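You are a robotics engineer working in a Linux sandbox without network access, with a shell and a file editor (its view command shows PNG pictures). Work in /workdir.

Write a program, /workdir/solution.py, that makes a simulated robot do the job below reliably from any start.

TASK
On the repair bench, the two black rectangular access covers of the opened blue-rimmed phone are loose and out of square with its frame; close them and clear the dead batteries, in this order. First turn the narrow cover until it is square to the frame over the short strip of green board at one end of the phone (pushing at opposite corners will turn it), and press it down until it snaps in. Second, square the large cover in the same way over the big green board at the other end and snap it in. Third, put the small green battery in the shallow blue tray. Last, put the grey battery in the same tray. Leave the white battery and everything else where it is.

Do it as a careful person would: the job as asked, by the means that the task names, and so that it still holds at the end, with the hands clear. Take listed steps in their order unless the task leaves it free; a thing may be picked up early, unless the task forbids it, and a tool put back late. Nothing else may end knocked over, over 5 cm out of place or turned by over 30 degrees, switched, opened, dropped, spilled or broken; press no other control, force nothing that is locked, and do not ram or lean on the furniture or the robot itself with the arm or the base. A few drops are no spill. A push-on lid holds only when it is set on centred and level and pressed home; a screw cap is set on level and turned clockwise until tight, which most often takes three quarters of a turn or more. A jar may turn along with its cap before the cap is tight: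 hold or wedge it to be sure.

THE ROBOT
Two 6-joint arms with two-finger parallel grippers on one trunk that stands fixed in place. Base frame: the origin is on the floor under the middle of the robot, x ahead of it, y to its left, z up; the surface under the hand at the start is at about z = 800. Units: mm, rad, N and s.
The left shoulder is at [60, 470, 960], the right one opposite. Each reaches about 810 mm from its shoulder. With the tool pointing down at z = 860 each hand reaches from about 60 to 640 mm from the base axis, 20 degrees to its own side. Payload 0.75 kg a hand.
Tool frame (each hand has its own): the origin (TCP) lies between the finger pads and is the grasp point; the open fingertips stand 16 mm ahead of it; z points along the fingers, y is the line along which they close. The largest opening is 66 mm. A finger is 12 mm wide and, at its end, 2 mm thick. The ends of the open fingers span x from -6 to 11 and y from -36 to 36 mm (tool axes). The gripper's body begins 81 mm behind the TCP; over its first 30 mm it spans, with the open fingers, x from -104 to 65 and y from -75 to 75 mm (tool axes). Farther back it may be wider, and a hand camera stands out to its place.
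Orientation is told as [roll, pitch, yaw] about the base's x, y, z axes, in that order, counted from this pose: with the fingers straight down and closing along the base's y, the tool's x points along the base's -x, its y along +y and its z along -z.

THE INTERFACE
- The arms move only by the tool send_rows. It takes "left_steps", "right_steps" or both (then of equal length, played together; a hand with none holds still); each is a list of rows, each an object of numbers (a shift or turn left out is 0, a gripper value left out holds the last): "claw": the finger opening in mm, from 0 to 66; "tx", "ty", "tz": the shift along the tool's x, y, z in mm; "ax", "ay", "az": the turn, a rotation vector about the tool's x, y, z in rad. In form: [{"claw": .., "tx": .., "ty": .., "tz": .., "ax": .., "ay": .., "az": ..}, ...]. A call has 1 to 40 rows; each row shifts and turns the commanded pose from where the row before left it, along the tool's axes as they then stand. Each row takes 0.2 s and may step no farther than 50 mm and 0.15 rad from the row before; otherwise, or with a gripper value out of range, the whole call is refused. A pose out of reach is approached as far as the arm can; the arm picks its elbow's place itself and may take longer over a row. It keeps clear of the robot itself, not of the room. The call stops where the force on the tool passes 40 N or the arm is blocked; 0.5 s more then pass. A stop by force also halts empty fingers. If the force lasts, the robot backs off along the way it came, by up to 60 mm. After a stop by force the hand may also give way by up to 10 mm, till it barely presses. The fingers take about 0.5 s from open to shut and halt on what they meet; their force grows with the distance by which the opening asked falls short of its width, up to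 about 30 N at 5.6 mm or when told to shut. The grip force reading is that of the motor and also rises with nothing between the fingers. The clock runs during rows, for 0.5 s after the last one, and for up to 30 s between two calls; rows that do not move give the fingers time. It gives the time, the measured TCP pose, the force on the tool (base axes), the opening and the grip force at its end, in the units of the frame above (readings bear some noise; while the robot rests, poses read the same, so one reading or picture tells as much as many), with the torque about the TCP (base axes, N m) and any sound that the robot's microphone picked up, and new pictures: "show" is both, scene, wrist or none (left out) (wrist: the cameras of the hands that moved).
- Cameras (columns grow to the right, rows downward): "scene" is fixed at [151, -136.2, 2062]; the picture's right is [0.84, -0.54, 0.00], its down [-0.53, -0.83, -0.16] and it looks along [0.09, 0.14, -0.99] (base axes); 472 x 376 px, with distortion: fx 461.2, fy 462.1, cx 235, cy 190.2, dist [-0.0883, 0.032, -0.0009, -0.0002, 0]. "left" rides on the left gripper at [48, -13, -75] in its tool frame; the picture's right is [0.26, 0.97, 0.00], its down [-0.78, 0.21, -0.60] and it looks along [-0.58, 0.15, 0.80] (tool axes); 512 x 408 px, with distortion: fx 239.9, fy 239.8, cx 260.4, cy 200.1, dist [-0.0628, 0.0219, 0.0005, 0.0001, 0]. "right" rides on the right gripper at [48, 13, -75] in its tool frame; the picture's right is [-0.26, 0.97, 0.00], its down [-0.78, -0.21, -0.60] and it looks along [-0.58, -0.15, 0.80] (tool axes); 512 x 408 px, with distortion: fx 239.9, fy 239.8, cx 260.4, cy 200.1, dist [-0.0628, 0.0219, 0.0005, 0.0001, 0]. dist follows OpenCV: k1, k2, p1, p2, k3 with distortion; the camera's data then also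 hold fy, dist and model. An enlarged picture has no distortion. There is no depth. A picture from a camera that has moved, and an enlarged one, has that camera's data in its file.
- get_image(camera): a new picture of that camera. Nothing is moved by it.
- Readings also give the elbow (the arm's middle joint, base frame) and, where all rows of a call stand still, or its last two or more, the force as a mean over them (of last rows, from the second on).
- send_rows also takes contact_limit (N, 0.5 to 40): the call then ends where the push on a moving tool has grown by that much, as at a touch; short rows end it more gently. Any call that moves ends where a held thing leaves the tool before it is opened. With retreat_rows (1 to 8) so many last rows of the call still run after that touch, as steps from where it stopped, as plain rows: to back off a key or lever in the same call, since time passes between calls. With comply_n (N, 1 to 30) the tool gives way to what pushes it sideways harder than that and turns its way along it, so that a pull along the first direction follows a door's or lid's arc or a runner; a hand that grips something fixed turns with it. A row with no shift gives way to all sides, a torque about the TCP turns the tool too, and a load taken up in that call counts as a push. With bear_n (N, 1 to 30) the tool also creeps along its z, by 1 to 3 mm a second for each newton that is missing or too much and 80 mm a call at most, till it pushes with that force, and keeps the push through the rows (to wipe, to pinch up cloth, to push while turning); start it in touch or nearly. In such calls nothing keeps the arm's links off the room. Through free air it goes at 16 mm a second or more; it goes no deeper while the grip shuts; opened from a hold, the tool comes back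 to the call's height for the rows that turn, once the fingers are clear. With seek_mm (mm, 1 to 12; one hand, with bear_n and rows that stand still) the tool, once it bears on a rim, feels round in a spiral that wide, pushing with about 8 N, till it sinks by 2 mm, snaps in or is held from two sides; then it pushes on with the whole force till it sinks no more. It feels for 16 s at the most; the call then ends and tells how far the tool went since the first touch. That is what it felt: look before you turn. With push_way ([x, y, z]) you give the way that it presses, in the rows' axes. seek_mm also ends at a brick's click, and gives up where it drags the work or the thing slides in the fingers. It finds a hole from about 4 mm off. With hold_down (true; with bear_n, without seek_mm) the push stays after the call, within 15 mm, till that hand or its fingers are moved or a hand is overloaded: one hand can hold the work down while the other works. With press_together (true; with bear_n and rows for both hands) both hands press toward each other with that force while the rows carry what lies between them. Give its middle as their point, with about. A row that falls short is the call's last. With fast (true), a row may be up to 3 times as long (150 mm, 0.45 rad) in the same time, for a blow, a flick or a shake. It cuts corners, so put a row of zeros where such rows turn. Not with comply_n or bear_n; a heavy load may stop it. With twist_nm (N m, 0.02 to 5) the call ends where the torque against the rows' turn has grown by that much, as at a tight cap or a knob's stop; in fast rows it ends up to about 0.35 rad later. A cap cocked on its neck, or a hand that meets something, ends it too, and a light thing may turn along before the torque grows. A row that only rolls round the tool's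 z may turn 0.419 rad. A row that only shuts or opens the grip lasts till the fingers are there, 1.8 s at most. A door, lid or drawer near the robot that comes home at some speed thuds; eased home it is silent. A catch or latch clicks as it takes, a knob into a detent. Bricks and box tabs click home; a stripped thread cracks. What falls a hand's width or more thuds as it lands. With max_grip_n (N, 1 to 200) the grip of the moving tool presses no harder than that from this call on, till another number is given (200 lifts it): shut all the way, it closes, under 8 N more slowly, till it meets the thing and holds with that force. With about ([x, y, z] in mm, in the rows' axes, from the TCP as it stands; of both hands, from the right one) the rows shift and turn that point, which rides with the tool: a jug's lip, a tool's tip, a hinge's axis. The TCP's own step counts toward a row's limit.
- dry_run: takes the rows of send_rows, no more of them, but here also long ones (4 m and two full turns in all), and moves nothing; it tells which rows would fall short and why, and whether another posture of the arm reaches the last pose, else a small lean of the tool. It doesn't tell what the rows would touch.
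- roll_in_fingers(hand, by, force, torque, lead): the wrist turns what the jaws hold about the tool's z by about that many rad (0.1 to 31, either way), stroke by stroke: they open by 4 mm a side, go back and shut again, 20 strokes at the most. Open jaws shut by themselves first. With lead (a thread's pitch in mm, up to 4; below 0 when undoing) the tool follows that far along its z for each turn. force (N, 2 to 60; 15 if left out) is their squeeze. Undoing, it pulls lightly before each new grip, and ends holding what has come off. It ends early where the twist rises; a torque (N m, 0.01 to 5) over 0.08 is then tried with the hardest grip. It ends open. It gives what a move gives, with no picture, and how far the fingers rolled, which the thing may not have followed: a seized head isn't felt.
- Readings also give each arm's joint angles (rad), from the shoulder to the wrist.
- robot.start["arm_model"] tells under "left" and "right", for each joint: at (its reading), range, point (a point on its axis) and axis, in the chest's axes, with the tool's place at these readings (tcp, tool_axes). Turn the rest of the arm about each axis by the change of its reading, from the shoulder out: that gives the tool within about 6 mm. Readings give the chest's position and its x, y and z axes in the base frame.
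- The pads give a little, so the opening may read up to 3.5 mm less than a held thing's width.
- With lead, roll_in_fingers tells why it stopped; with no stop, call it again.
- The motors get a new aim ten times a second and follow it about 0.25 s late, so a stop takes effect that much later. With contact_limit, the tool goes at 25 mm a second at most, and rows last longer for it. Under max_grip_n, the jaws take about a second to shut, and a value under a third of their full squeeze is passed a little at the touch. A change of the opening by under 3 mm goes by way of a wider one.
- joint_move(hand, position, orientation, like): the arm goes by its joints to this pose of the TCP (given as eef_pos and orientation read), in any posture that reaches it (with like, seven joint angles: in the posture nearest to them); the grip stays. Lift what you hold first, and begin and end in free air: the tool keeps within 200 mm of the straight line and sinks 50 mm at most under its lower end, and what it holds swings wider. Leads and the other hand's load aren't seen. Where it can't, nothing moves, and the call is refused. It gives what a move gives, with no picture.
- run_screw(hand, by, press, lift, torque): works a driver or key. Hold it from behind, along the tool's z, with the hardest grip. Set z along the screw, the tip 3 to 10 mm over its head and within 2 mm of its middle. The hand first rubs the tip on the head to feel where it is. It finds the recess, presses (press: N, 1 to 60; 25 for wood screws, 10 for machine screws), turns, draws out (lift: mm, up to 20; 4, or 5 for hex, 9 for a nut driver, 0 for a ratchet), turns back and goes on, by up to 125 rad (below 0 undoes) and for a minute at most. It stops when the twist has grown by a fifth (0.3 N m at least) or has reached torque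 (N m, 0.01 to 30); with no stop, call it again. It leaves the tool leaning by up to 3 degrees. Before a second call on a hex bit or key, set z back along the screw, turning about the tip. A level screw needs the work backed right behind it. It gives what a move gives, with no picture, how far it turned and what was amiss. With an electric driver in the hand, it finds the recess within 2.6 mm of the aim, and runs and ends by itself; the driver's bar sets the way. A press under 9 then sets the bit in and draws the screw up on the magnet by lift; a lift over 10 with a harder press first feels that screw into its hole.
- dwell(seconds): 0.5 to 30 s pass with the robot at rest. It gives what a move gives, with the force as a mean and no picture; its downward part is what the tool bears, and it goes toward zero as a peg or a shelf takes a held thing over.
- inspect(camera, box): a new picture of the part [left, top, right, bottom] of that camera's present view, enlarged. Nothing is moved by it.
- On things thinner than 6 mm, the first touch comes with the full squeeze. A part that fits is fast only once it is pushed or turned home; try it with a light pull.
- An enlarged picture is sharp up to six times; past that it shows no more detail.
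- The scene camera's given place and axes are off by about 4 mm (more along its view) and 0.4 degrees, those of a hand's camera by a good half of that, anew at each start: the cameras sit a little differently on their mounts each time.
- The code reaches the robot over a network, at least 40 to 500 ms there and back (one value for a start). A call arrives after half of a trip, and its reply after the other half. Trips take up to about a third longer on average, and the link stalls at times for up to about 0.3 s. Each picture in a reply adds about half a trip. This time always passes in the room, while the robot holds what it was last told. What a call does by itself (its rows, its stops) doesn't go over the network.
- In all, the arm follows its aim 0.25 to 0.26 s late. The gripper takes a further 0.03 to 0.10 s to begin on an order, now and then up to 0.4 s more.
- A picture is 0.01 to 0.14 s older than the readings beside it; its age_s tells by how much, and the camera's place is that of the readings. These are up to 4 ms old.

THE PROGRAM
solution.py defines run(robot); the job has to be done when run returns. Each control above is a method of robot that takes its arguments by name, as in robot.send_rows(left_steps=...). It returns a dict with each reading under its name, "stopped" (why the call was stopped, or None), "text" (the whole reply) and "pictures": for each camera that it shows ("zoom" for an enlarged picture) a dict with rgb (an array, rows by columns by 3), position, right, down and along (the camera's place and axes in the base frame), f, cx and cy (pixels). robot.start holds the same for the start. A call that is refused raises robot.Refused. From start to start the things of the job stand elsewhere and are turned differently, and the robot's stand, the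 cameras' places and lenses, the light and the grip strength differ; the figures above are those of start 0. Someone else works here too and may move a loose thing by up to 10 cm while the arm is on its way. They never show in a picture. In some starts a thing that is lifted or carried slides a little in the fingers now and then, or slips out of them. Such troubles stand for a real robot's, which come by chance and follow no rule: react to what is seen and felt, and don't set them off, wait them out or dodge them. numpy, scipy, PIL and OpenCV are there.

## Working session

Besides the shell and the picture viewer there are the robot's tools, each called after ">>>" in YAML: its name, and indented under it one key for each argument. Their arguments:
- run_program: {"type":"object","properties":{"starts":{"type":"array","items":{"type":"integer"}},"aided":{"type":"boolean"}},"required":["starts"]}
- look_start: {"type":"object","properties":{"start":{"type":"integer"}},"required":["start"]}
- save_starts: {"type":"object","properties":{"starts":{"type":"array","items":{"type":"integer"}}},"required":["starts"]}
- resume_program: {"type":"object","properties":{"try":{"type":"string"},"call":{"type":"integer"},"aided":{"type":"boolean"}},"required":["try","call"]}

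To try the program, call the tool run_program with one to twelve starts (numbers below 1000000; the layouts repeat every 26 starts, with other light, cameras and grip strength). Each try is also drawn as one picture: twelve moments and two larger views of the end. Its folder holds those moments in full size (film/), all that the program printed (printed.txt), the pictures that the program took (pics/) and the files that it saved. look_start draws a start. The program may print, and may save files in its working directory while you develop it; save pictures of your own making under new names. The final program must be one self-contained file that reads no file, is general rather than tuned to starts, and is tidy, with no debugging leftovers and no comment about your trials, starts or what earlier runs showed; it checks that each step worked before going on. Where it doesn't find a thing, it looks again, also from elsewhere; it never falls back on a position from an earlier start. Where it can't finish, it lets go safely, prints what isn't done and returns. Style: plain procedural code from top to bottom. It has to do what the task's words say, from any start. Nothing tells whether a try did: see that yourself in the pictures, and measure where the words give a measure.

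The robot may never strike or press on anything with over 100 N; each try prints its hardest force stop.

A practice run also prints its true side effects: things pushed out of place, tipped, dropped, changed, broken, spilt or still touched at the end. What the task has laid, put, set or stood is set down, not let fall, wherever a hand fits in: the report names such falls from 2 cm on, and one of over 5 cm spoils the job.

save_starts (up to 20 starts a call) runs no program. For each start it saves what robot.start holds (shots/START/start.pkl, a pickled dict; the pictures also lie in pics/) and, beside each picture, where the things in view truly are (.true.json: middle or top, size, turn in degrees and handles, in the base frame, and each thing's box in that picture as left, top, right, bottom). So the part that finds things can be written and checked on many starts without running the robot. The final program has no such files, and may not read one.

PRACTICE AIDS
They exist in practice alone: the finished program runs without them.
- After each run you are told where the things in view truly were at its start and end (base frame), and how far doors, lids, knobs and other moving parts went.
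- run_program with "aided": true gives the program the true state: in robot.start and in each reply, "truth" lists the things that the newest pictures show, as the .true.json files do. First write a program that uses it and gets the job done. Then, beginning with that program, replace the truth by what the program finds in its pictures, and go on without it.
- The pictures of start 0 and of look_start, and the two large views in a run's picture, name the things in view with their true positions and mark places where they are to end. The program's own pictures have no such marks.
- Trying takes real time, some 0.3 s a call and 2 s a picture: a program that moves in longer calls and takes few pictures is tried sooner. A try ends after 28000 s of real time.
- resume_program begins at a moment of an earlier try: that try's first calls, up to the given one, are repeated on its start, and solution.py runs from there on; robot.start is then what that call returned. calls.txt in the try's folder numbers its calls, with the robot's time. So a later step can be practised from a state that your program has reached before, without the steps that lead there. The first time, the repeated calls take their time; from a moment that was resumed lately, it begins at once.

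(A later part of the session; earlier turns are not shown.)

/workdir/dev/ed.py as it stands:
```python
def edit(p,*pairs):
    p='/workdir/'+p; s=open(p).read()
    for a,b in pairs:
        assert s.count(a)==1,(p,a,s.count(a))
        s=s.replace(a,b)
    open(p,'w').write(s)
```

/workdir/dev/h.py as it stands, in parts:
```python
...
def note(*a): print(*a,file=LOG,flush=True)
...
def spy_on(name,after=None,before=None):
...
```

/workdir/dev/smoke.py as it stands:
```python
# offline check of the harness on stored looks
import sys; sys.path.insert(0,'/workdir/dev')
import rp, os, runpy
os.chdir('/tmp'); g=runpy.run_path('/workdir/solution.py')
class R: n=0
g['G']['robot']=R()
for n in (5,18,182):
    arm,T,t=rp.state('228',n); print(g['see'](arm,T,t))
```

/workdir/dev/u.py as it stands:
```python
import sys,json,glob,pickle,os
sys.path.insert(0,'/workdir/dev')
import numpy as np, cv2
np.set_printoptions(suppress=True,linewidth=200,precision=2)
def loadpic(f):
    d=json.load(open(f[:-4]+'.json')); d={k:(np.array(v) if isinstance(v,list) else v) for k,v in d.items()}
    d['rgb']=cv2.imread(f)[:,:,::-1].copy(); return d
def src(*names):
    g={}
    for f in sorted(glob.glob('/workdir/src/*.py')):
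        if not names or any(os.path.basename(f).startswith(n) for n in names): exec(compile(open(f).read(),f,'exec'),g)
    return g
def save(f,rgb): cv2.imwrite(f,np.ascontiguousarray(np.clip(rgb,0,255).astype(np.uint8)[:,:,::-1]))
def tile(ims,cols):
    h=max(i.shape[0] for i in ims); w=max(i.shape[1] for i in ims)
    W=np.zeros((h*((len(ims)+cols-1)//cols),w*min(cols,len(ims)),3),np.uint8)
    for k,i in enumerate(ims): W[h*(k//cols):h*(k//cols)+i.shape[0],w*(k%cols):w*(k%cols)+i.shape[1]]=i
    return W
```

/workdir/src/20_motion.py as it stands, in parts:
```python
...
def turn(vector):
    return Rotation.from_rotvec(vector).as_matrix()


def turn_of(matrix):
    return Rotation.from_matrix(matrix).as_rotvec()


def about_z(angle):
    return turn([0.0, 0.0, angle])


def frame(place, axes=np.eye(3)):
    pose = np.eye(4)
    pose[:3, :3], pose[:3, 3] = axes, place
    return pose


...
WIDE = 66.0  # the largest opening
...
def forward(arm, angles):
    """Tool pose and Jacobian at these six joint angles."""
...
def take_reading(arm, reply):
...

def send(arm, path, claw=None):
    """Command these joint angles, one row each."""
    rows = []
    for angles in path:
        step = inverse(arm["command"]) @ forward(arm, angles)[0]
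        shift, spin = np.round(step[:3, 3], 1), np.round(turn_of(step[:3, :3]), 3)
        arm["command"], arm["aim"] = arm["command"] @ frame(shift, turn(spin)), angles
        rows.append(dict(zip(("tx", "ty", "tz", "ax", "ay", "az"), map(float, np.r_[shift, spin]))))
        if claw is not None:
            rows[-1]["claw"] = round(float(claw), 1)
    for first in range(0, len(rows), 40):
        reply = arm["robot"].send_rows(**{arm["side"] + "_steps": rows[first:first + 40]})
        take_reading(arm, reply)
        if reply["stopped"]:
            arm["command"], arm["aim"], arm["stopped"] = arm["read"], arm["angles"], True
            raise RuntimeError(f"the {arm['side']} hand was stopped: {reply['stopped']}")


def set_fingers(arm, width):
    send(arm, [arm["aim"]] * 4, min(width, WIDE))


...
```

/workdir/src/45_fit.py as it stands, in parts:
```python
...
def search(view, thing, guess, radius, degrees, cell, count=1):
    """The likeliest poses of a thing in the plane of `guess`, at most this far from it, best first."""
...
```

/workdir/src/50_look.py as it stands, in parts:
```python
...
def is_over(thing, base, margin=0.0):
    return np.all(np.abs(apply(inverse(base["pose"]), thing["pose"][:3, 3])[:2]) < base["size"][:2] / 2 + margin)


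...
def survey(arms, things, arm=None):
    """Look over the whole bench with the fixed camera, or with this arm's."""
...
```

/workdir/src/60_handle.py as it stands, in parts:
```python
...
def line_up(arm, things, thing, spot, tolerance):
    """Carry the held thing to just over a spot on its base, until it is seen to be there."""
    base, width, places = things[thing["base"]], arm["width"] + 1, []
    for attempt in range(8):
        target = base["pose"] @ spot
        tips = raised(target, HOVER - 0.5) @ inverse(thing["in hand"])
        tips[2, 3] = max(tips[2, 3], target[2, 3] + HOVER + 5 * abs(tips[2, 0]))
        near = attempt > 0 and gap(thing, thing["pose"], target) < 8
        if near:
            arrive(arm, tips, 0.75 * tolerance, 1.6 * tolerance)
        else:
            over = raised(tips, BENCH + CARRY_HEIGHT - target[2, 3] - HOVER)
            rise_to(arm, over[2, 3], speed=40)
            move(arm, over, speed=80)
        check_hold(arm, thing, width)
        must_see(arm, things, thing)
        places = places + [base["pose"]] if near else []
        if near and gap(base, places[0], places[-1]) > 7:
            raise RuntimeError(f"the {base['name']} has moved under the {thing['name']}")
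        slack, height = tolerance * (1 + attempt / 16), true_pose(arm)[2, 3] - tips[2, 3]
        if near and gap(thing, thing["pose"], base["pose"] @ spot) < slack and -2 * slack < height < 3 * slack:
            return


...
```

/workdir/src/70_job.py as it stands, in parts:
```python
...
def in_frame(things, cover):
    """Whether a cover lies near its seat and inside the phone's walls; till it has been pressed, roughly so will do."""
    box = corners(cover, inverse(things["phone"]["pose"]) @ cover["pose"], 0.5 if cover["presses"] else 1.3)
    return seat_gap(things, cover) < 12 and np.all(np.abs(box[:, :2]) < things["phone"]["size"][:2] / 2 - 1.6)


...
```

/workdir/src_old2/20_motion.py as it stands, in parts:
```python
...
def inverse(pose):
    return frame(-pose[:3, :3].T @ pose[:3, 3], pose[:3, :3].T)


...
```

>>> run_program:
  starts: [386,387,388,389,379,364]

```text
start 386: the program ran to its end; ended at 229 s after 123 calls; force stops 0; side effects: none; picture: runs/031_start386/film.png
truly, at the start (base frame, mm): blue opened phone middle [429.0, -106.0, 804.0], turned -61.0 degrees; old green battery middle [402.0, 136.0, 802.0], turned -102.0 degrees; shallow blue tray middle [511.0, 96.0, 806.0], turned -177.0 degrees; worn grey battery middle [418.0, 228.0, 802.0], turned 7.0 degrees; speaker cover middle [386.0, -130.0, 806.0], turned -96.0 degrees; board cover middle [484.0, -94.0, 809.0], turned 5.0 degrees; long tweezers middle [689.0, -153.0, 807.0], turned -88.0 degrees; board brush middle [670.0, 305.0, 807.0], turned -90.0 degrees; brass precision screwdriver middle [685.0, -129.0, 809.0], turned -94.0 degrees; new white battery middle [650.0, -270.0, 806.0], turned -90.0 degrees; blue back cover middle [695.0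, 50.0, 805.0], turned -93.0 degrees; work board middle [715.0, -100.0, 802.0], turned -90.0 degrees; full glue tube middle [698.0, -205.0, 812.0], turned -90.0 degrees; iron cord middle [757.0, 203.0, 807.0]
truly, at the end (base frame, mm): blue opened phone middle [429.0, -106.0, 804.0], turned -61.0 degrees; old green battery middle [510.0, 135.0, 806.0], turned -87.0 degrees; shallow blue tray middle [514.0, 96.0, 806.0], turned -177.0 degrees; worn grey battery middle [514.0, 74.0, 806.0], turned -87.0 degrees; red probe lead middle [548.0, 559.0, 802.0]; speaker cover middle [372.0, -138.0, 805.0], turned -61.0 degrees; new white battery middle [650.0, -270.0, 806.0], turned -90.0 degrees; silver phone middle [690.0, -455.0, 804.0], turned -87.0 degrees; replacement display middle [690.0, -365.0, 801.0], turned -90.0 degrees; board brush middle [670.0, 305.0, 807.0], turned -90.0 degrees; board cover middle [471.0, -83.0, 805.0], turned -61.0 degrees; blue cleaning cloth middle [694.0, -568.0, 801.0]
truly, parts that move: tool drawer slides from 0 (shut) to 340 (open) mm: 0 at the start, 0 to 0 on the way, 0 at the end
All done.

start 387: the program ran to its end; ended at 566 s after 254 calls; force stops 1, the hardest at 40 N; side effects: none; picture: runs/031_start387/film.png
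truly, at the start (base frame, mm): blue opened phone middle [474.0, -135.0, 804.0], turned -77.0 degrees; old green battery middle [381.0, -8.0, 802.0], turned 20.0 degrees; shallow blue tray middle [519.0, 39.0, 806.0], turned 4.0 degrees; worn grey battery middle [492.0, 205.0, 802.0], turned 91.0 degrees; speaker cover middle [426.0, -146.0, 806.0], turned -112.0 degrees; board cover middle [530.0, -139.0, 809.0], turned -12.0 degrees; blue back cover middle [695.0, 50.0, 805.0], turned -93.0 degrees; board brush middle [670.0, 305.0, 807.0], turned -90.0 degrees
truly, at the end (base frame, mm): blue opened phone middle [470.0, -139.0, 804.0], turned -75.0 degrees; old green battery middle [516.0, 77.0, 806.0], turned -86.0 degrees; shallow blue tray middle [518.0, 39.0, 806.0], turned 4.0 degrees; worn grey battery middle [519.0, 17.0, 806.0], turned 94.0 degrees; speaker cover middle [406.0, -156.0, 805.0], turned -75.0 degrees; new white battery middle [650.0, -270.0, 806.0], turned -90.0 degrees; board cover middle [515.0, -127.0, 805.0], turned -75.0 degrees; silver phone middle [690.0, -455.0, 804.0], turned -87.0 degrees; replacement display middle [690.0, -365.0, 801.0], turned -90.0 degrees; board brush middle [670.0, 305.0, 807.0], turned -90.0 degrees; blue cleaning cloth middle [694.0, -568.0, 801.0]
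truly, parts that move: tool drawer slides from 0 (shut) to 340 (open) mm: 0 at the start, 0 to 0 on the way, 0 at the end
Setback: row 1 steps farther than a row can; nothing moved.
Setback: the right hand was stopped: stopped in row 3 (right hand): the force on the tool passed its limit at 40 N (the readings are from after the stop); the commanded pose is now the measured one.
All done.

start 388: the program ran to its end; ended at 201 s after 114 calls; force stops 0; side effects: none; picture: runs/031_start388/film.png
truly, at the start (base frame, mm): blue opened phone middle [364.0, -90.0, 804.0], turned 149.0 degrees; old green battery middle [245.0, 93.0, 802.0], turned -75.0 degrees; shallow blue tray middle [408.0, 92.0, 806.0], turned -104.0 degrees; worn grey battery middle [289.0, 310.0, 802.0], turned -74.0 degrees; speaker cover middle [388.0, -48.0, 806.0], turned 115.0 degrees; board cover middle [322.0, -128.0, 809.0], turned -145.0 degrees; long tweezers middle [589.0, -103.0, 807.0], turned -88.0 degrees; brass precision screwdriver middle [585.0, -79.0, 809.0], turned -94.0 degrees; work board middle [615.0, -50.0, 802.0], turned -90.0 degrees; blue back cover middle [595.0, 100.0, 805.0], turned -93.0 degrees; full glue tube middle [598.0, -155.0, 812.0], turned -90.0 degrees; new white battery middle [550.0, -220.0, 806.0], turned -90.0 degrees; board brush middle [570.0, 355.0, 807.0], turned -90.0 degrees; red probe lead middle [448.0, 609.0, 802.0]; black probe lead middle [476.0, 610.0, 802.0]; orange opening pick middle [699.0, -107.0, 804.0], turned -70.0 degrees
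truly, at the end (base frame, mm): blue opened phone middle [365.0, -90.0, 804.0], turned 149.0 degrees; old green battery middle [444.0, 83.0, 806.0], turned -14.0 degrees; shallow blue tray middle [408.0, 92.0, 806.0], turned -104.0 degrees; worn grey battery middle [384.0, 98.0, 806.0], turned -104.0 degrees; red probe lead middle [448.0, 609.0, 802.0]; board brush middle [570.0, 355.0, 807.0], turned -90.0 degrees; silver phone middle [590.0, -405.0, 804.0], turned -87.0 degrees; replacement display middle [590.0, -315.0, 801.0], turned -90.0 degrees; blue cleaning cloth middle [594.0, -518.0, 801.0]; new white battery middle [550.0, -220.0, 806.0], turned -90.0 degrees; board cover middle [341.0, -130.0, 805.0], turned 149.0 degrees; tool drawer middle [387.0, 511.0, 669.0], slid to 0.0 (shut 0.0, open 340.0); iron cord middle [657.0, 253.0, 807.0]; full glue tube middle [598.0, -155.0, 812.0], turned -90.0 degrees; gold phone chassis middle [720.0, 445.0, 803.0], turned -90.0 degrees
truly, parts that move: tool drawer slides from 0 (shut) to 340 (open) mm: 0 at the start, 0 to 0 on the way, 0 at the end
All done.

start 389: the program ran to its end; ended at 233 s after 130 calls; force stops 0; side effects: none; picture: runs/031_start389/film.png
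truly, at the start (base frame, mm): blue opened phone middle [436.0, -137.0, 804.0], turned -117.0 degrees; old green battery middle [330.0, 38.0, 802.0], turned -165.0 degrees; shallow blue tray middle [547.0, 195.0, 806.0], turned -3.0 degrees; worn grey battery middle [386.0, 223.0, 802.0], turned 47.0 degrees; speaker cover middle [392.0, -116.0, 806.0], turned -151.0 degrees; board cover middle [477.0, -176.0, 809.0], turned -51.0 degrees
truly, at the end (base frame, mm): blue opened phone middle [435.0, -137.0, 804.0], turned -117.0 degrees; old green battery middle [549.0, 232.0, 806.0], turned -93.0 degrees; shallow blue tray middle [550.0, 195.0, 806.0], turned -3.0 degrees; worn grey battery middle [549.0, 172.0, 806.0], turned 87.0 degrees; red probe lead middle [548.0, 559.0, 802.0]; black probe lead middle [576.0, 560.0, 802.0]; board cover middle [478.0, -158.0, 805.0], turned -117.0 degrees; speaker cover middle [376.0, -107.0, 805.0], turned -116.0 degrees; tool drawer middle [487.0, 461.0, 669.0], slid to 0.0 (shut 0.0, open 340.0); new white battery middle [650.0, -270.0, 806.0], turned -90.0 degrees; silver phone middle [690.0, -455.0, 804.0], turned -87.0 degrees; replacement display middle [690.0, -365.0, 801.0], turned -90.0 degrees; board brush middle [670.0, 305.0, 807.0], turned -90.0 degrees; blue cleaning cloth middle [694.0, -568.0, 801.0]
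truly, parts that move: tool drawer slides from 0 (shut) to 340 (open) mm: 0 at the start, 0 to 0 on the way, 0 at the end; soldering station key slides from 0 (shut) to 2 (open) mm: -0 at the start, -0 to -0 on the way, -0 at the end
Setback: the right hand was stopped: stopped in row 6 (right hand): the held thing left the tool; the commanded pose is now the measured one.
Setback: the right hand was stopped: stopped in row 9 (right hand): the held thing left the tool; the commanded pose is now the measured one.
All done.

start 379: the program ran to its end; ended at 234 s after 138 calls; force stops 0; side effects: none; picture: runs/031_start379/film.png
truly, at the start (base frame, mm): blue opened phone middle [503.0, -128.0, 804.0], turned -40.0 degrees; old green battery middle [376.0, -66.0, 802.0], turned -91.0 degrees; shallow blue tray middle [377.0, 73.0, 806.0], turned -21.0 degrees; worn grey battery middle [483.0, 217.0, 802.0], turned -165.0 degrees; speaker cover middle [472.0, -166.0, 806.0], turned -74.0 degrees; board cover middle [550.0, -97.0, 809.0], turned 26.0 degrees; board brush middle [670.0, 305.0, 807.0], turned -90.0 degrees; long tweezers middle [689.0, -153.0, 807.0], turned -88.0 degrees; new white battery middle [650.0, -270.0, 806.0], turned -90.0 degrees; brass precision screwdriver middle [685.0, -129.0, 809.0], turned -94.0 degrees; blue back cover middle [695.0, 50.0, 805.0], turned -93.0 degrees; full glue tube middle [698.0, -205.0, 812.0], turned -90.0 degrees; work board middle [715.0, -100.0, 802.0], turned -90.0 degrees
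truly, at the end (base frame, mm): blue opened phone middle [490.0, -136.0, 804.0], turned -39.0 degrees; old green battery middle [362.0, 36.0, 806.0], turned -111.0 degrees; shallow blue tray middle [377.0, 73.0, 806.0], turned -21.0 degrees; worn grey battery middle [386.0, 96.0, 806.0], turned 159.0 degrees; red probe lead middle [548.0, 559.0, 802.0]; speaker cover middle [449.0, -187.0, 805.0], turned -38.0 degrees; black probe lead middle [576.0, 560.0, 802.0]; new white battery middle [650.0, -270.0, 806.0], turned -90.0 degrees; silver phone middle [690.0, -455.0, 804.0], turned -87.0 degrees; board brush middle [670.0, 305.0, 807.0], turned -90.0 degrees; replacement display middle [690.0, -365.0, 801.0], turned -90.0 degrees; board cover middle [520.0, -99.0, 805.0], turned -39.0 degrees; blue cleaning cloth middle [694.0, -568.0, 801.0]
truly, parts that move: tool drawer slides from 0 (shut) to 340 (open) mm: 0 at the start, 0 to 0 on the way, 0 at the end
All done.

start 364: the program ran to its end; ended at 334 s after 165 calls; force stops 0; side effects: none; picture: runs/031_start364/film.png
truly, at the start (base frame, mm): blue opened phone middle [371.0, -143.0, 804.0], turned -90.0 degrees; old green battery middle [284.0, -15.0, 802.0], turned -110.0 degrees; shallow blue tray middle [463.0, 74.0, 806.0], turned -174.0 degrees; worn grey battery middle [320.0, 174.0, 802.0], turned -10.0 degrees; speaker cover middle [322.0, -144.0, 806.0], turned -124.0 degrees; board cover middle [425.0, -159.0, 809.0], turned -24.0 degrees; long tweezers middle [639.0, -203.0, 807.0], turned -88.0 degrees; blue back cover middle [645.0, 0.0, 805.0], turned -93.0 degrees; brass precision screwdriver middle [635.0, -179.0, 809.0], turned -94.0 degrees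; work board middle [665.0, -150.0, 802.0], turned -90.0 degrees; board brush middle [620.0, 255.0, 807.0], turned -90.0 degrees; new white battery middle [600.0, -320.0, 806.0], turned -90.0 degrees; full glue tube middle [648.0, -255.0, 812.0], turned -90.0 degrees
truly, at the end (base frame, mm): blue opened phone middle [369.0, -143.0, 804.0], turned -89.0 degrees; old green battery middle [459.0, 111.0, 806.0], turned -84.0 degrees; shallow blue tray middle [463.0, 73.0, 806.0], turned -175.0 degrees; worn grey battery middle [464.0, 51.0, 806.0], turned 6.0 degrees; red probe lead middle [498.0, 509.0, 802.0]; black probe lead middle [526.0, 510.0, 802.0]; new white battery middle [600.0, -320.0, 806.0], turned -90.0 degrees; speaker cover middle [303.0, -144.0, 805.0], turned -89.0 degrees; board cover middle [417.0, -143.0, 805.0], turned -90.0 degrees; replacement display middle [640.0, -415.0, 801.0], turned -90.0 degrees; tool drawer middle [437.0, 411.0, 669.0], slid to 0.0 (shut 0.0, open 340.0); silver phone middle [640.0, -505.0, 804.0], turned -87.0 degrees; board brush middle [620.0, 255.0, 807.0], turned -90.0 degrees; full glue tube middle [648.0, -255.0, 812.0], turned -90.0 degrees; long tweezers middle [639.0, -203.0, 807.0], turned -88.0 degrees; blue cleaning cloth middle [644.0, -618.0, 801.0]
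truly, parts that move: tool drawer slides from 0 (shut) to 340 (open) mm: 0 at the start, 0 to 0 on the way, 0 at the end; display drawer slides from 0 (shut) to 340 (open) mm: 0 at the start, 0 to 0 on the way, 0 at the end
Setback: the left hand was stopped: stopped in row 6 (left hand): the held thing left the tool; the commanded pose is now the measured one.
All done.
```

```bash
cd /workdir && W=150 E='s/x/x/' dev/lg 387 30 215 | cut -c1-135
```

```text
 32 r H z810.7 phone 0.90/0.38/0.09 narro 0.99/0.91/0.00 rel [-0.2 -0.4 7.7 -0.3 0.2 0.2] base [473.3 -153.6 -83.5] err [-6.2 -1.2 -3.6
 37 r z849.0 phone 0.98/0.61/0.11 narro 1.00/1/0.00 rel [-0.2 0.1 0 0.1] base [472.6 -153.1 -83.3] err [-5.7 -1.2 -3.7] 
 39 r z814.4 phone 0.97/0.54/0.10 narro 0.99/1/0.00 rel [-0.2 0.1 0 0.2] base [473.4 -154 -83.7] err [-6.1 -1.3 -3.6] 
 arrive x1 b [0.2 -0.1 0.3] [0.4 0.6 -0.2] z807.8
 press 6 41
 HEARD 42 snap
 45 r z859.6 phone 0.98/0.65/0.11 narro 1.00/1/0.00 rel [0.3 -0.2 0 0.2] base [472.6 -152.4 -83.2] err [-5.7 -1.2 -3.7] 
== large cover 45 t 94.7
 47 r z860.8 phone 0.97/0.27/0.05 large 0.86/0.89/0.00 rel [16.9 6.6 3.4 0 0 65.7] base [472.9 -136 -82.1] err [-7.2 -1.3 -4.1] 
plan right [0 0 0] [47.2 0 ] [588 583]
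slide phone [-14.41 -11.66 0 ]
 49 r z861.2 phone 0.94/0.66/0.05 [471.4 -145.1 800 0 0 -82.6] err [-6.4 -1.2 -4.2] 
 55 r z860.7 phone 0.98/0.65/0.07 [465.7 -149 800 0 0 -82.8] err [-6.5 -1.2 -4.2] 
 57 r z860.8 phone 0.95/0.27/0.06 large 0.89/1/0.00 rel [16.9 6.2 3.4 0 0 66 ] base [467.8 -139.8 -81.8] err [-7.1 -1.2 -4.3] 
plan right [0 0 0] [47.2 0 ] [582 577]
 59 r z852.3 phone 0.95/0.28/0.07 large 0.99/1/0.00 rel [16.8 6.3 3.4 0 0 66.2] base [466.9 -139.2 -81.7] err [-6.9 -1.1 -4.4] 
 61 r z819.3 phone 1.00/0.24/0.07 large 0.94/1/0.00 rel [16.7 6.3 3.4 0 0 66.3] base [466.3 -140.1 -82 ] err [-7.3 -1.3 -4.4] 
 arrive x5 b [1.2 0.1 2.9] [-0.4 -0.6 0.3] z808.0
 71 r H z821.8 phone 1.00/0.33/0.25 large 0.89/1/0.00 rel [-1.3 -1 17.6 -0.7 0.2 -0.1] base [466.1 -140.2 -82.1] err [-6.3 -1.5 -4.1] 
 arrive x6 b [0.1 -0.4 1 ] [1 -0.3 -0.1] z809.9
 78 r H z809.9 phone 0.98/0.34/0.25 large 0.88/1/0.00 rel [1.4 2.6 5.7 -0.4 0.2 0 ] base [465 -139.8 -81.7] err [-6.1 -1.5 -4.1] 
 arrive x4 b [0.8 -0.3 1.2] [-0.2 -0.3 0.5] z809.9
 83 r H z809.9 phone 0.99/0.40/0.25 large 0.90/1/0.00 rel [0.3 -0.9 5.7 -0.3 -0.1 0.3] base [465.8 -139.9 -81.5] err [-6.6 -1.9 -4.3] 
 arrive x4 b [0.7 -0.6 1.3] [0.4 0.1 -0.2] z809.9
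 88 r H z809.8 phone 1.00/0.35/0.25 large 0.89/1/0.00 rel [0.7 0.6 5.6 -0.7 0.3 -0.1] base [465.1 -139.5 -81.2] err [-6.7 -2 -4.2] 
 arrive x2 b [0.9 -0.7 1.3] [-0.3 0.3 -0.4] z809.9
 91 r H z809.4 phone 1.00/0.40/0.25 large 0.91/1/0.00 rel [-0.7 -0.6 5.1 -0.8 0.2 0.4] base [465.4 -139.4 -81.2] err [-6.8 -2 -4.3] 
 arrive x6 b [0.9 -0.7 1.3] [-1 -0.6 -1.7] z809.9
 98 r H z808.2 phone 1.00/0.41/0.25 large 0.91/1/0.00 rel [1.4 -1 3.9 -1 0.3 0.2] base [465.4 -139 -81 ] err [-7 -2 -4.3] 
 arrive x6 b [0.9 -0.7 1.3] [0.2 1.3 1.8] z809.9
 105 r H z811.8 phone 1.00/0.35/0.25 large 0.89/1/0.00 rel [-1.1 0.8 7.6 -0.8 0.9 0.8] base [464.7 -139 -80.8] err [-7 -2.1 -4.3] 
 arrive x6 b [0.9 -0.7 1.3] [0.6 -0.4 2.1] z809.9
 112 r H z812.0 phone 1.00/0.35/0.25 large 0.88/1/0.00 rel [1.4 1.7 7.8 -0.7 0.8 0.5] base [463.8 -138.9 -80.1] err [-6.9 -2.1 -4.3] 
 117 r z848.7 phone 1.00/0.58/0.08 large 0.99/1/0.00 rel [2 1 3.3 4.1 -4.5 0.4] base [464.6 -138.5 -79.8] err [-7.3 -2.1 -4.4] 
 119 r z821.4 phone 1.00/0.38/0.25 large 0.98/1/0.00 rel [1.7 1 3.8 4.8 -4 0.5] base [463.4 -139.2 -80.4] err [-5.1 -2.2 -4.2] 
 push home 119
 arrive x4 b [0.7 -0.5 0.4] [0.8 -0.5 0.1] z805.2
 129 r z852.6 (any phone 0.79/0.58/0.06) phone 0.79/0.58/0.06 large 0.95/1/0.00 rel [1.8 2 4.1 1.3 -1 0.7] base [469.1 -138.4 -80.1] er
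 131 r z821.3 (any phone 0.79/0.51/0.16) phone 0.79/0.51/0.16 large 0.98/1/0.00 rel [1.8 2.1 4.1 1 -0.9 0.5] base [469.7 -137.1 -79.9] 
 arrive x1 b [0.5 -0.6 0.7] [0.7 0.3 -1.1] z811.9
 press 6 133
 press 12 134
 press 20 135
 move off 137 [3.5 0.1 -18.2] z828
 move off 139 [2.3 2.2 9.4] z831
 move off 140 [1.6 2.6 8.3] z860
 recover 140
 arrive x1 b [0.5 -0.6 0.7] [1.5 0.4 8.6] z868.3
 arrive x1 b [0.5 -0.6 0.7] [0.5 0.5 1.9] z876.9
== large cover 142 t 304.8
 144 r z858.7 phone 0.84/0.61/0.16 large 1.00/1/0.00 rel [4.3 8.5 3.4 0 0 2.3] base [469.7 -145.8 -80.3] err [-6.2 -2.1 -4.3] 
plan right [0 13.8 0 ] [47.2 0 ] [564 555]
 146 r z852.5 phone 0.97/0.50/0.07 large 0.99/1/0.00 rel [4.7 8.4 3.4 0 0 2.1] base [470.3 -137.6 -79.6] err [-9.9 -2.1 -4.7] 
 148 r z821.9 phone 1.00/0.39/0.25 large 1.00/1/0.00 rel [4.7 8.4 3.4 0 0 2 ] base [470.2 -137.8 -79.8] err [-10.2 -2.1 -4.8] 
 arrive x3 b [1.5 -0.2 3.9] [-0.9 0.5 -0.5] z809.8
 157 r H z821.3 phone 1.00/0.24/0.25 large 1.00/1/0.00 rel [-0.3 -2.5 15.8 -0.5 0.1 -0.1] base [470.2 -138.7 -79.8] err [-10 -2.1 -4.7]
 arrive x6 b [1.5 -0.1 2.5] [-1.5 -0.4 -0.8] z811.2
 164 r H z810.3 phone 1.00/0.43/0.25 large 0.97/1/0.00 rel [-0.5 -0.6 4.8 -0.3 -0.3 -0.2] base [470.2 -138.5 -80 ] err [-10 -2.2 -4.8] 
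 arrive x6 b [1.4 0.4 2.5] [-0.2 0.9 1.2] z811.2
 171 r H z812.2 phone 1.00/0.30/0.25 large 0.96/1/0.00 rel [-0.2 -0.6 6.7 -0.2 0.2 -0.3] base [470.5 -138.3 -79.9] err [-10.2 -2.2 -4.8
 arrive x6 b [1.2 0 2.9] [0.5 0.7 -0.2] z811.2
 178 r H z811.1 phone 1.00/0.26/0.25 large 0.98/1/0.00 rel [-0.7 1 5.6 -0.8 0.2 0.1] base [470.2 -138.4 -79.8] err [-10.3 -2.2 -4.8] 
 arrive x5 b [1.6 0.6 2.7] [-0.1 -0.1 -0.9] z811.2
 184 r H z810.3 phone 1.00/0.37/0.25 large 0.98/1/0.00 rel [0 -0.3 4.8 -0.2 0 0.4] base [470.2 -138.6 -80 ] err [-10.1 -2.2 -4.8] 
 189 r z852.2 phone 1.00/0.67/0.08 large 0.99/1/0.00 rel [-0.1 -0.4 0 0 ] base [470.4 -138.5 -79.7] err [-10.1 -2.2 -4.8] 
 191 r z818.6 phone 0.99/0.65/0.09 large 1.00/1/0.00 rel [-0.2 -0.4 0 0 ] base [470.2 -138.9 -80 ] err [-10.4 -2.2 -4.7] 
 arrive x1 b [1.5 0.2 2.2] [0.3 1.2 1.4] z809.6
 press 6 193
 HEARD 194 snap
 197 r z859.9 phone 1.00/0.67/0.08 large 0.98/1/0.00 rel [-0.1 -0.2 0 0.1] base [469.6 -139.4 -79.7] err [-9.9 -2.3 -4.7] 
== green battery 197 t 426.5
 199 r z859.1 green 1.00/1/0.04 [381.3 -20.5 800 0 0 15.8] err [-6.1 -1.9 -5 ] 
plan left [0 13.8 180 ] [38.5 -90 ] [574 572]
 202 l z859.2 tray 1.00/0.71/0.07 [520.5 37.2 800 0 0 7.9] err [1.1 0.9 0 ] 
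 204 l z847.4 green 0.84/1/0.10 [381.9 -14.5 800 0 0 23.7] err [0.5 0.9 0.1] 
 206 l z816.5 green 0.85/1/0.11 [381.7 -13.5 800 0 0 23.5] err [0.7 1.1 0.1] 
 arrive x2 b [0 0 0] [0.1 -0.7 2 ] z800.8
 215 l H z823.7 tray 0.94/0.24/0.05 green 0.97/0.85/0.06 rel [-2.2 39.9 20.9 -0.4 0 -89.9] base [522.3 37.4 7.9] err [-0.2 1.1 0.1] 
 arrive x3 b [0.5 0.1 -1.1] [0.3 0 -0.5] z812.2
```

```bash
cd /workdir && cat > dev/pr.py <<'E'
# the cover's measured pose before each press, and the outcome
import glob,re,sys
out=[]
for d in sorted(glob.glob('runs/*')):
    if int(d[5:8])<int(sys.argv[1]): continue
    try: L=open(d+'/log.txt').read().split('\n')
    except: continue
    last=None; held=None; cur=None
    for i,l in enumerate(L):
        if l.startswith('=='): cur=l.split()[1]
        m=re.search(r'rel \[([^\]]*)\]',l)
        if m:
            v=[float(x) for x in m.group(1).split()]
            if ' H ' in l: held=v
            else: last=v
        if 'push home' in l: out.append((d[14:],cur,held,last,'PUSH'))
        if 'press 6' in l:
            t=' '.join(L[i-2:i+4]); out.append((d[14:],cur,held,last,'20' if 'press 20' in t else '12' if 'press 12' in t else 'ok'))
import numpy as np
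for c in ('narrow','large'):
    A=np.array([o[3] for o in out if o[1]==c and o[4]=='ok']); H=np.array([o[2] for o in out if o[1]==c and o[4]=='ok'])
    print(c,len(A),'mean',A.mean(0).round(2),'sd',A.std(0).round(2),'max',np.abs(A).max(0),'\n   held',H.mean(0).round(2),H.std(0).round(2),np.abs(H).max(0),'diff sd',(A-H).std(0).round(2))
for o in out:
    if o[4]!='ok': print(o)
E
python3 dev/pr.py 26; python3 dev/rp.py 387:112 387:119 387:131 387:144
```

```text
narrow 30 mean [ 0.02  0.01  0.    0.    0.   -0.01] sd [0.26 0.18 0.   0.   0.   0.37] max [0.5 0.5 0.  0.  0.  0.7] 
   held [-0.02 -0.05  6.53  0.03  0.01 -0.03] [0.3  0.23 0.85 0.21 0.22 0.19] [0.6 0.5 8.2 0.5 0.8 0.6] diff sd [0.42 0.32 0.85 0.21 0.22 0.37]
large 30 mean [ 0.19 -0.22  0.26 -0.24 -0.04 -0.09] sd [0.27 0.24 1.   0.89 0.45 0.36] max [0.8 0.7 4.7 3.6 2.2 0.8] 
   held [-0.08 -0.01  6.43 -0.06  0.05  0.03] [0.47 0.46 2.71 0.25 0.28 0.22] [ 1.6  2.1 20.   0.5  0.6  0.6] diff sd [0.57 0.55 2.92 0.95 0.49 0.42]
('327', 'large', [-0.2, 0.3, 7.2, 0.4, 0.1, -0.2], [0.7, -0.7, 0.0, -0.0, -0.0, -0.3], '20')
('327', 'large', [-0.2, 0.3, 7.2, 0.4, 0.1, -0.2], [-0.1, -0.5, 0.0, -0.0, -0.0, 0.1], 'PUSH')
('351', 'large', [-0.0, -0.1, 7.3, -0.2, 0.1, -0.3], [0.7, -0.9, 0.0, -0.0, -0.0, 0.7], 'PUSH')
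('387', 'large', [1.4, 1.7, 7.8, -0.7, 0.8, 0.5], [1.7, 1.0, 3.8, 4.8, -4.0, 0.5], 'PUSH')
('387', 'large', [1.4, 1.7, 7.8, -0.7, 0.8, 0.5], [1.8, 2.1, 4.1, 1.0, -0.9, 0.5], '20')
387:112 True
387:119 True
387:131 True
387:144 True
```

View /workdir/dev/m.png

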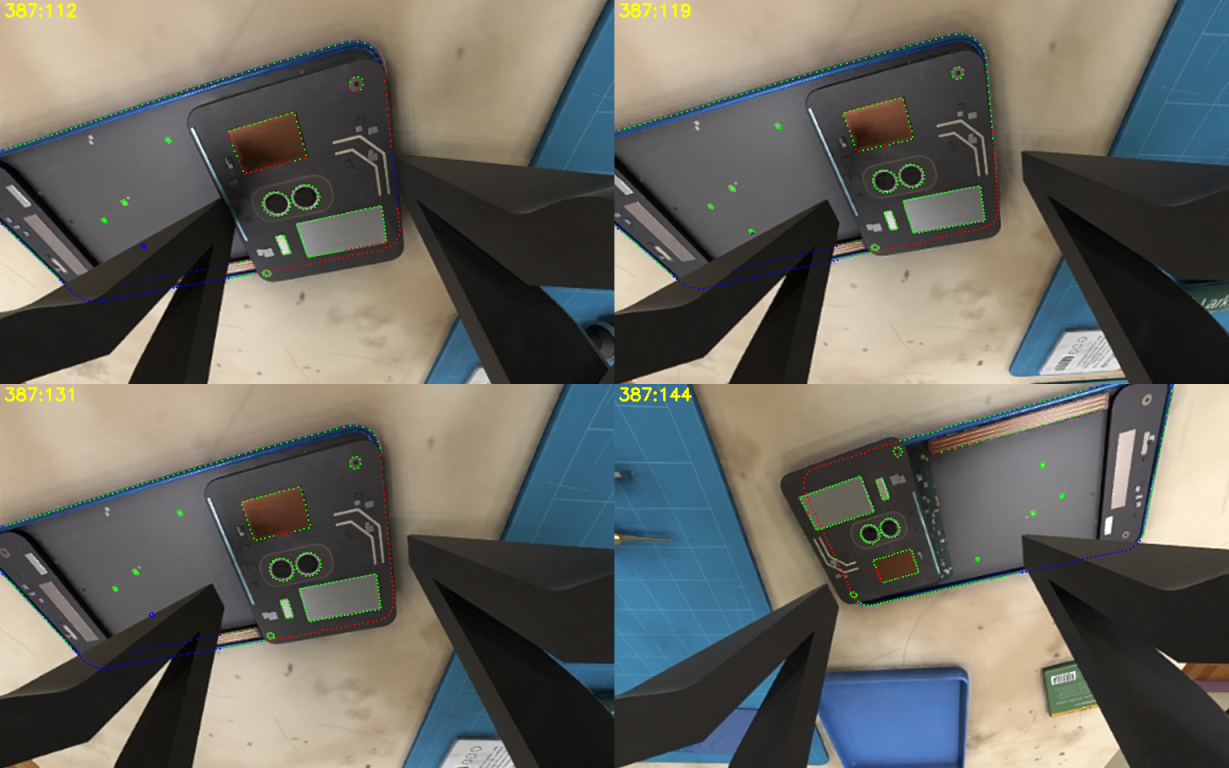

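```bash
cd /workdir && python3 - <<'E'
import sys; sys.path.insert(0,'dev')
from ed import edit
s=open('src/20_motion.py').read()
a,b=s.index('def send('),s.index('def set_fingers(')
s=s[:a]+'''def short_steps(arm, path):
    """The path of joint angles, with more of them put in wherever a step is too long for one row."""
    steps = [arm["aim"]]
    for angles in path:
        step = inverse(forward(arm, steps[-1])[0]) @ forward(arm, angles)[0]
        count = int(max(np.linalg.norm(step[:3, 3]) / 45, np.linalg.norm(turn_of(step[:3, :3])) / 0.135)) + 1
        steps.extend(np.linspace(steps[-1], angles, count + 1)[1:])
    return steps[1:]


def send(arm, path, claw=None):
    """Command these joint angles, one row each."""
    path = short_steps(arm, path)
    for first in range(0, len(path), 40):
        rows, command = [], arm["command"]
        for angles in path[first:first + 40]:
            step = inverse(command) @ forward(arm, angles)[0]
            shift, spin = np.round(step[:3, 3], 1), np.round(turn_of(step[:3, :3]), 3)
            command = command @ frame(shift, turn(spin))
            rows.append(dict(zip(("tx", "ty", "tz", "ax", "ay", "az"), map(float, np.r_[shift, spin]))))
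            if claw is not None:
                rows[-1]["claw"] = round(float(np.clip(claw, 0, WIDE)), 1)
        reply = arm["robot"].send_rows(**{arm["side"] + "_steps": rows})
        arm["command"], arm["aim"] = command, angles
        take_reading(arm, reply)
        if reply["stopped"]:
            arm["command"], arm["aim"], arm["stopped"] = arm["read"], arm["angles"], True
            raise RuntimeError(f"the {arm['side']} hand {reply['stopped'].split(';')[0]}")


'''+s[b:]
s=s.replace('send(arm, [arm["aim"]] * 4, min(width, WIDE))','send(arm, [arm["aim"]] * 4, width)')
open('src/20_motion.py','w').write(s)
edit('src/70_job.py',
('''    """Whether a cover lies near its seat and inside the phone's walls; till it has been pressed, roughly so will do."""
''','''    """Whether a cover lies near its seat and inside the phone's walls."""
'''),
('''0.5 if cover["presses"] else 1.3)''','0.7)'))
edit('src/60_handle.py',
('''        target = base["pose"] @ spot
''','''        target = np.mean(places[-3:] or [base["pose"]], axis=0) @ spot
'''))
E
sed -n '/^def line_up/,/^def let_go/p' src/60_handle.py; W=170 dev/lg 327 40 110 | cut -c1-130
```

```text
def line_up(arm, things, thing, spot, tolerance):
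    """Carry the held thing to just over a spot on its base, until it is seen to be there."""
    base, width, places = things[thing["base"]], arm["width"] + 1, []
    for attempt in range(8):
        target = np.mean(places[-3:] or [base["pose"]], axis=0) @ spot
        tips = raised(target, HOVER - 0.5) @ inverse(thing["in hand"])
        tips[2, 3] = max(tips[2, 3], target[2, 3] + HOVER + 5 * abs(tips[2, 0]))
        near = attempt > 0 and gap(thing, thing["pose"], target) < 8
        if near:
            arrive(arm, tips, 0.75 * tolerance, 1.6 * tolerance)
        else:
            over = raised(tips, BENCH + CARRY_HEIGHT - target[2, 3] - HOVER)
            rise_to(arm, over[2, 3], speed=40)
            move(arm, over, speed=80)
        check_hold(arm, thing, width)
        must_see(arm, things, thing)
        places = places + [base["pose"]] if near else []
        if near and gap(base, places[0], places[-1]) > 7:
            raise RuntimeError(f"the {base['name']} has moved under the {thing['name']}")
        slack, height = tolerance * (1 + attempt / 16), true_pose(arm)[2, 3] - tips[2, 3]
        if near and gap(thing, thing["pose"], base["pose"] @ spot) < slack and -2 * slack < height < 3 * slack:
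            return


def let_go(arms, things):
 42 r z860.5 phone 0.84/0.89/0.09 [484.5 -139.6 800 0 0 -40.5]
 44 r z860.9 phone 0.94/0.54/0.08 large 0.96/1/0.00 rel [16.2 6.6 3.4 0 0 66.1] base [484.1 -139.2 -40.2]
plan right [0 -6.9 0 ] [47.2 0 ] [578 584]
 46 r z854.4 phone 1.00/0.27/0.25 large 0.83/1/0.00 rel [16.5 6.3 3.4 0 0 66.2] base [484.4 -139 -40 ]
 48 r z818.9 phone 1.00/0.27/0.09 large 0.90/1/0.00 rel [16.4 6 3.4 0 0 66 ] base [484.8 -138.9 -40.1]
 arrive x3 [-0.1 0 -0.7] z808.9
 56 r H z825.4 phone 1.00/0.35/0.25 large 0.87/1/0.00 rel [-0.5 2.5 21 0.3 -0.3 -0.4] base [484.6 -140.8 -40 ]
 arrive x6 [-0.2 0.5 -0.7] z810.4
 63 r H z809.6 phone 0.95/0.37/0.25 large 0.91/1/0.00 rel [2.3 -0.8 5.9 1 -3.5 0.3] base [483.2 -138.4 -39.7]
 arrive x6 [-0.3 -0.6 -1.8] z810.1
 70 r H z808.5 phone 0.97/0.40/0.25 large 0.89/1/0.00 rel [-0.1 -0.7 4.9 -0.3 -0.3 -0.1] base [483.5 -138.3 -39.6]
 arrive x6 [0.2 0.5 0.4] z810.1
 77 r H z810.8 phone 0.99/0.33/0.25 large 0.89/1/0.00 rel [-0.2 0.3 7.2 0.4 0.1 -0.2] base [483.1 -138.3 -39.4]
 82 r z854.0 phone 1.00/0.60/0.09 large 0.81/1/0.00 rel [0.6 -0.7 0 0.1] base [483.5 -137.9 -39.5]
 84 r z821.1 phone 1.00/0.51/0.25 large 0.63/1/0.00 rel [0.7 -0.7 0 -0.3] base [483.4 -137.8 -39.6]
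 arrive x1 [-0 0.4 1.1] z808.7
 press 6 86
 press 12 87
 press 20 88
 92 r z856.1 phone 1.00/0.55/0.08 large 0.82/0.99/0.00 rel [0 -0.1 0 0.2] base [480.1 -138.9 -39.5]
!! SETBACK 92 the large cover has not snapped in
== large cover 92 t 178.0
 94 r z855.1 phone 1.00/0.68/0.09 large 0.81/0.88/0.00 rel [-0.2 -0.4 0 0.2] base [480.2 -138.3 -39.4]
plan right [0 -6.9 0 ] [47.2 0 ] [582 583]
 96 r z852.6 phone 1.00/0.62/0.09 large 0.88/1/0.00 rel [-0.1 -0.5 0 0.3] base [479.9 -138.6 -39.2]
 98 r z821.4 phone 1.00/0.57/0.10 large 0.84/1/0.00 rel [-0.1 -0.5 0 0.1] base [480 -138.6 -39.3]
 push home 98
 arrive x3 [0.4 0.1 -0.3] z806.1
 107 r z851.2 phone 1.00/0.59/0.09 large 0.87/1/0.00 rel [0.1 0.1 0 0.4] base [480.5 -137.9 -39.2]
 109 r z820.1 phone 1.00/0.52/0.10 large 0.84/1/0.00 rel [0.2 0 0 0.2] base [480.5 -137.3 -39.3]
 arrive x1 [0.4 0 -0.6] z808.7
 press 6 111
 HEARD 112 snap
```

```bash
cd /workdir && cat > dev/mv.py <<'E'
import glob,re,numpy as np
for d in sorted(glob.glob('runs/*')):
    if int(d[5:8])<23: continue
    try: L=open(d+'/log.txt').read()
    except: continue
    m=re.search(r'^survey.*?\[(array.*)$',L,re.M)
    if not m: continue
    P=[np.array([float(x) for x in s.split(',')]) for s in re.findall(r'array\(\[([^\]]*)\]',m.group(1))]
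    if len(P)<4: print(d,'incomplete survey'); continue
    o=''
    for k,n in ((1,'green'),(2,'grey ')):
        Q=[[float(x) for x in q.split()] for q in re.findall(n+r' [\d./]+ \[([^\]]*)\] err',L)]
        if Q: o+=' %s %s'%(n,[int(np.hypot(*(np.array(q[:2])-P[k][:2]))) for q in Q[:4]])
    if max([int(x) for x in re.findall(r'\d+',o)] or [0])>17: print(d[9:],o)
E
python3 dev/mv.py
```

```text
start287  green [7, 12, 12] grey  [3, 2, 2, 206]
start322  green [17, 17, 18] grey  [8, 14, 16]
start373  green [8, 18, 17] grey  [5, 4, 6]
start384  green [6, 5, 4, 50] grey  [6, 5, 5]
```

```bash
cd /workdir && cat > dev/mvt.py <<'E'

# pretend that things were moved: shift the beliefs
RNG=np.random.default_rng(); DONE=set()
def fool(things,key,tag,dist):
    if tag in DONE: return
    DONE.add(tag); t=things[key]
    while True:
        a=RNG.uniform(0,6.28); d=np.r_[dist*np.cos(a),dist*np.sin(a),0]; p=t['pose'][:3,3]+d
        if 230<p[0]<480 and -220<p[1]<330: break
    T=frame(p,about_z(RNG.uniform(-0.5,0.5)))@frame(-t['pose'][:3,3])
    for o in things.values():
        if o['pose'] is not None and not o['hand'] and (o is t or o['base']==key and is_over(o,t)) and o is not t: o['pose']=T@o['pose']
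    t['pose']=T@t['pose']; note('FOOL',tag,d.round())
def _co(arm,things,thing,grasp):
    k=[k for k,t in things.items() if t is thing][0]
    if k=='large': fool(things,'phone','phone before large',RNG.uniform(50,100))
    if k in('green','grey'): fool(things,k,k,RNG.uniform(50,100))
spy_on('come_over',None,_co)
def _lu(arm,things,thing,*a):
    if thing['base']=='tray': fool(things,'tray','tray with '+thing['name'],RNG.uniform(40,100))
spy_on('line_up',None,_lu)
E
dev/mk dev/mvt.py && python3 dev/smoke.py; sed -i 's/|slide|/|slide|FOOL|survey|/' dev/sum
```

```text
True
True
True
```

>>> run_program:
  starts: [382,372,386]

```text
start 382: the program ran to its end; ended at 456 s after 218 calls; force stops 0; side effects: none; picture: runs/032_start382/film.png
truly, at the start (base frame, mm): blue opened phone middle [329.0, -80.0, 804.0], turned 57.0 degrees; old green battery middle [303.0, 84.0, 802.0], turned -99.0 degrees; shallow blue tray middle [421.0, 104.0, 806.0], turned -177.0 degrees; worn grey battery middle [290.0, 298.0, 802.0], turned 114.0 degrees; board cover middle [292.0, -37.0, 809.0], turned 123.0 degrees; speaker cover middle [370.0, -106.0, 806.0], turned 23.0 degrees; board brush middle [570.0, 355.0, 807.0], turned -90.0 degrees; long tweezers middle [589.0, -103.0, 807.0], turned -88.0 degrees; new white battery middle [550.0, -220.0, 806.0], turned -90.0 degrees; brass precision screwdriver middle [585.0, -79.0, 809.0], turned -94.0 degrees; iron cord middle [657.0, 253.0, 807.0]; full glue tube middle [598.0, -155.0, 812.0], turned -90.0 degrees; blue back cover middle [595.0, 100.0, 805.0], turned -93.0 degrees; work board middle [615.0, -50.0, 802.0], turned -90.0 degrees; red probe lead middle [448.0, 609.0, 802.0];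 black probe lead middle [476.0, 610.0, 802.0]
truly, at the end (base frame, mm): blue opened phone middle [329.0, -81.0, 804.0], turned 57.0 degrees; old green battery middle [426.0, 63.0, 806.0], turned -88.0 degrees; shallow blue tray middle [424.0, 101.0, 806.0], turned -177.0 degrees; worn grey battery middle [424.0, 122.0, 806.0], turned 93.0 degrees; silver phone middle [590.0, -405.0, 804.0], turned -87.0 degrees; replacement display middle [590.0, -315.0, 801.0], turned -90.0 degrees; blue cleaning cloth middle [594.0, -518.0, 801.0]; new white battery middle [550.0, -220.0, 806.0], turned -90.0 degrees; tool drawer middle [387.0, 511.0, 669.0], slid to 0.0 (shut 0.0, open 340.0); speaker cover middle [384.0, -116.0, 805.0], turned 58.0 degrees; iron cord middle [657.0, 253.0, 807.0]; board cover middle [289.0, -55.0, 805.0], turned 57.0 degrees; full glue tube middle [598.0, -155.0, 812.0], turned -90.0 degrees
truly, parts that move: tare key slides from 0 (shut) to 2 (open) mm: -0 at the start, -0 to -0 on the way, -0 at the end; tool drawer slides from 0 (shut) to 340 (open) mm: 0 at the start, 0 to 0 on the way, 0 at the end
Setback: lost sight of the large cover.
Setback: the green battery has moved.
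Setback: lost sight of the green battery.
Setback: the tray has moved.
Setback: lost sight of the green battery.
Setback: the grey battery has moved.
Setback: lost sight of the grey battery.
All done.

start 372: the program ran to its end; ended at 381 s after 176 calls; force stops 0; side effects: none; picture: runs/032_start372/film.png
truly, at the start (base frame, mm): blue opened phone middle [362.0, -185.0, 804.0], turned 127.0 degrees; old green battery middle [336.0, -41.0, 802.0], turned 118.0 degrees; shallow blue tray middle [470.0, 10.0, 806.0], turned -90.0 degrees; worn grey battery middle [305.0, 64.0, 802.0], turned -2.0 degrees; board cover middle [309.0, -204.0, 809.0], turned -167.0 degrees; speaker cover middle [401.0, -155.0, 806.0], turned 92.0 degrees; long tweezers middle [639.0, -203.0, 807.0], turned -88.0 degrees; new white battery middle [600.0, -320.0, 806.0], turned -90.0 degrees; brass precision screwdriver middle [635.0, -179.0, 809.0], turned -94.0 degrees; full glue tube middle [648.0, -255.0, 812.0], turned -90.0 degrees; work board middle [665.0, -150.0, 802.0], turned -90.0 degrees; blue back cover middle [645.0, 0.0, 805.0], turned -93.0 degrees
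truly, at the end (base frame, mm): blue opened phone middle [361.0, -184.0, 804.0], turned 127.0 degrees; old green battery middle [431.0, 8.0, 806.0], turned 180.0 degrees; shallow blue tray middle [471.0, 10.0, 806.0], turned -90.0 degrees; worn grey battery middle [493.0, 9.0, 806.0], turned -1.0 degrees; red probe lead middle [498.0, 509.0, 802.0]; black probe lead middle [526.0, 510.0, 802.0]; board cover middle [323.0, -213.0, 805.0], turned 127.0 degrees; new white battery middle [600.0, -320.0, 806.0], turned -90.0 degrees; speaker cover middle [414.0, -145.0, 805.0], turned 127.0 degrees; replacement display middle [640.0, -415.0, 801.0], turned -90.0 degrees; silver phone middle [640.0, -505.0, 804.0], turned -87.0 degrees; board brush middle [620.0, 255.0, 807.0], turned -90.0 degrees; full glue tube middle [648.0, -255.0, 812.0], turned -90.0 degrees; long tweezers middle [639.0, -203.0, 807.0], turned -88.0 degrees; blue cleaning cloth middle [644.0, -618.0, 801.0]
truly, parts that move: tool drawer slides from 0 (shut) to 340 (open) mm: 0 at the start, 0 to 0 on the way, 0 at the end; multimeter dial turns from 0 (shut) to 60 (open) degrees: 0 at the start, 0 to 0 on the way, 0 at the end
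Setback: lost sight of the large cover.
Setback: the green battery has moved.
Setback: lost sight of the green battery.
Setback: the grey battery has moved.
Setback: lost sight of the grey battery.
All done.

start 386: the program ran to its end; ended at 459 s after 205 calls; force stops 1, the hardest at 40 N; side effects: none; picture: runs/032_start386/film.png
truly, at the start (base frame, mm): blue opened phone middle [429.0, -106.0, 804.0], turned -61.0 degrees; old green battery middle [402.0, 136.0, 802.0], turned -102.0 degrees; shallow blue tray middle [511.0, 96.0, 806.0], turned -177.0 degrees; worn grey battery middle [418.0, 228.0, 802.0], turned 7.0 degrees; speaker cover middle [386.0, -130.0, 806.0], turned -96.0 degrees; board cover middle [484.0, -94.0, 809.0], turned 5.0 degrees; long tweezers middle [689.0, -153.0, 807.0], turned -88.0 degrees; board brush middle [670.0, 305.0, 807.0], turned -90.0 degrees; brass precision screwdriver middle [685.0, -129.0, 809.0], turned -94.0 degrees; new white battery middle [650.0, -270.0, 806.0], turned -90.0 degrees; blue back cover middle [695.0, 50.0, 805.0], turned -93.0 degrees; work board middle [715.0, -100.0, 802.0], turned -90.0 degrees; full glue tube middle [698.0, -205.0, 812.0], turned -90.0 degrees; iron cord middle [757.0, 203.0, 807.0]
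truly, at the end (base frame, mm): blue opened phone middle [419.0, -132.0, 804.0], turned -65.0 degrees; old green battery middle [402.0, 136.0, 802.0], turned -102.0 degrees; shallow blue tray middle [511.0, 96.0, 806.0], turned -177.0 degrees; worn grey battery middle [418.0, 228.0, 802.0], turned 7.0 degrees; red probe lead middle [548.0, 559.0, 802.0]; speaker cover middle [359.0, -160.0, 805.0], turned -65.0 degrees; black probe lead middle [576.0, 560.0, 802.0]; board cover middle [462.0, -112.0, 805.0], turned -65.0 degrees; tool drawer middle [487.0, 461.0, 669.0], slid to 0.0 (shut 0.0, open 340.0); new white battery middle [650.0, -270.0, 806.0], turned -90.0 degrees; silver phone middle [690.0, -455.0, 804.0], turned -87.0 degrees; replacement display middle [690.0, -365.0, 801.0], turned -90.0 degrees; board brush middle [670.0, 305.0, 807.0], turned -90.0 degrees; blue cleaning cloth middle [694.0, -568.0, 801.0]
truly, parts that move: tool drawer slides from 0 (shut) to 340 (open) mm: 0 at the start, 0 to 0 on the way, 0 at the end
Setback: lost sight of the large cover.
Setback: the large cover has not snapped in.
Setback: the right hand stopped in row 6 (right hand): the force on the tool passed its limit at 40 N (the readings are from after the stop).
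Setback: the large cover is not in the fingers.
Setback: the large cover has not snapped in.
Setback: the large cover has not snapped in.
Setback: the large cover is not in the fingers.
Setback: the large cover has not snapped in.
Not done: large cover, green battery, grey battery
```

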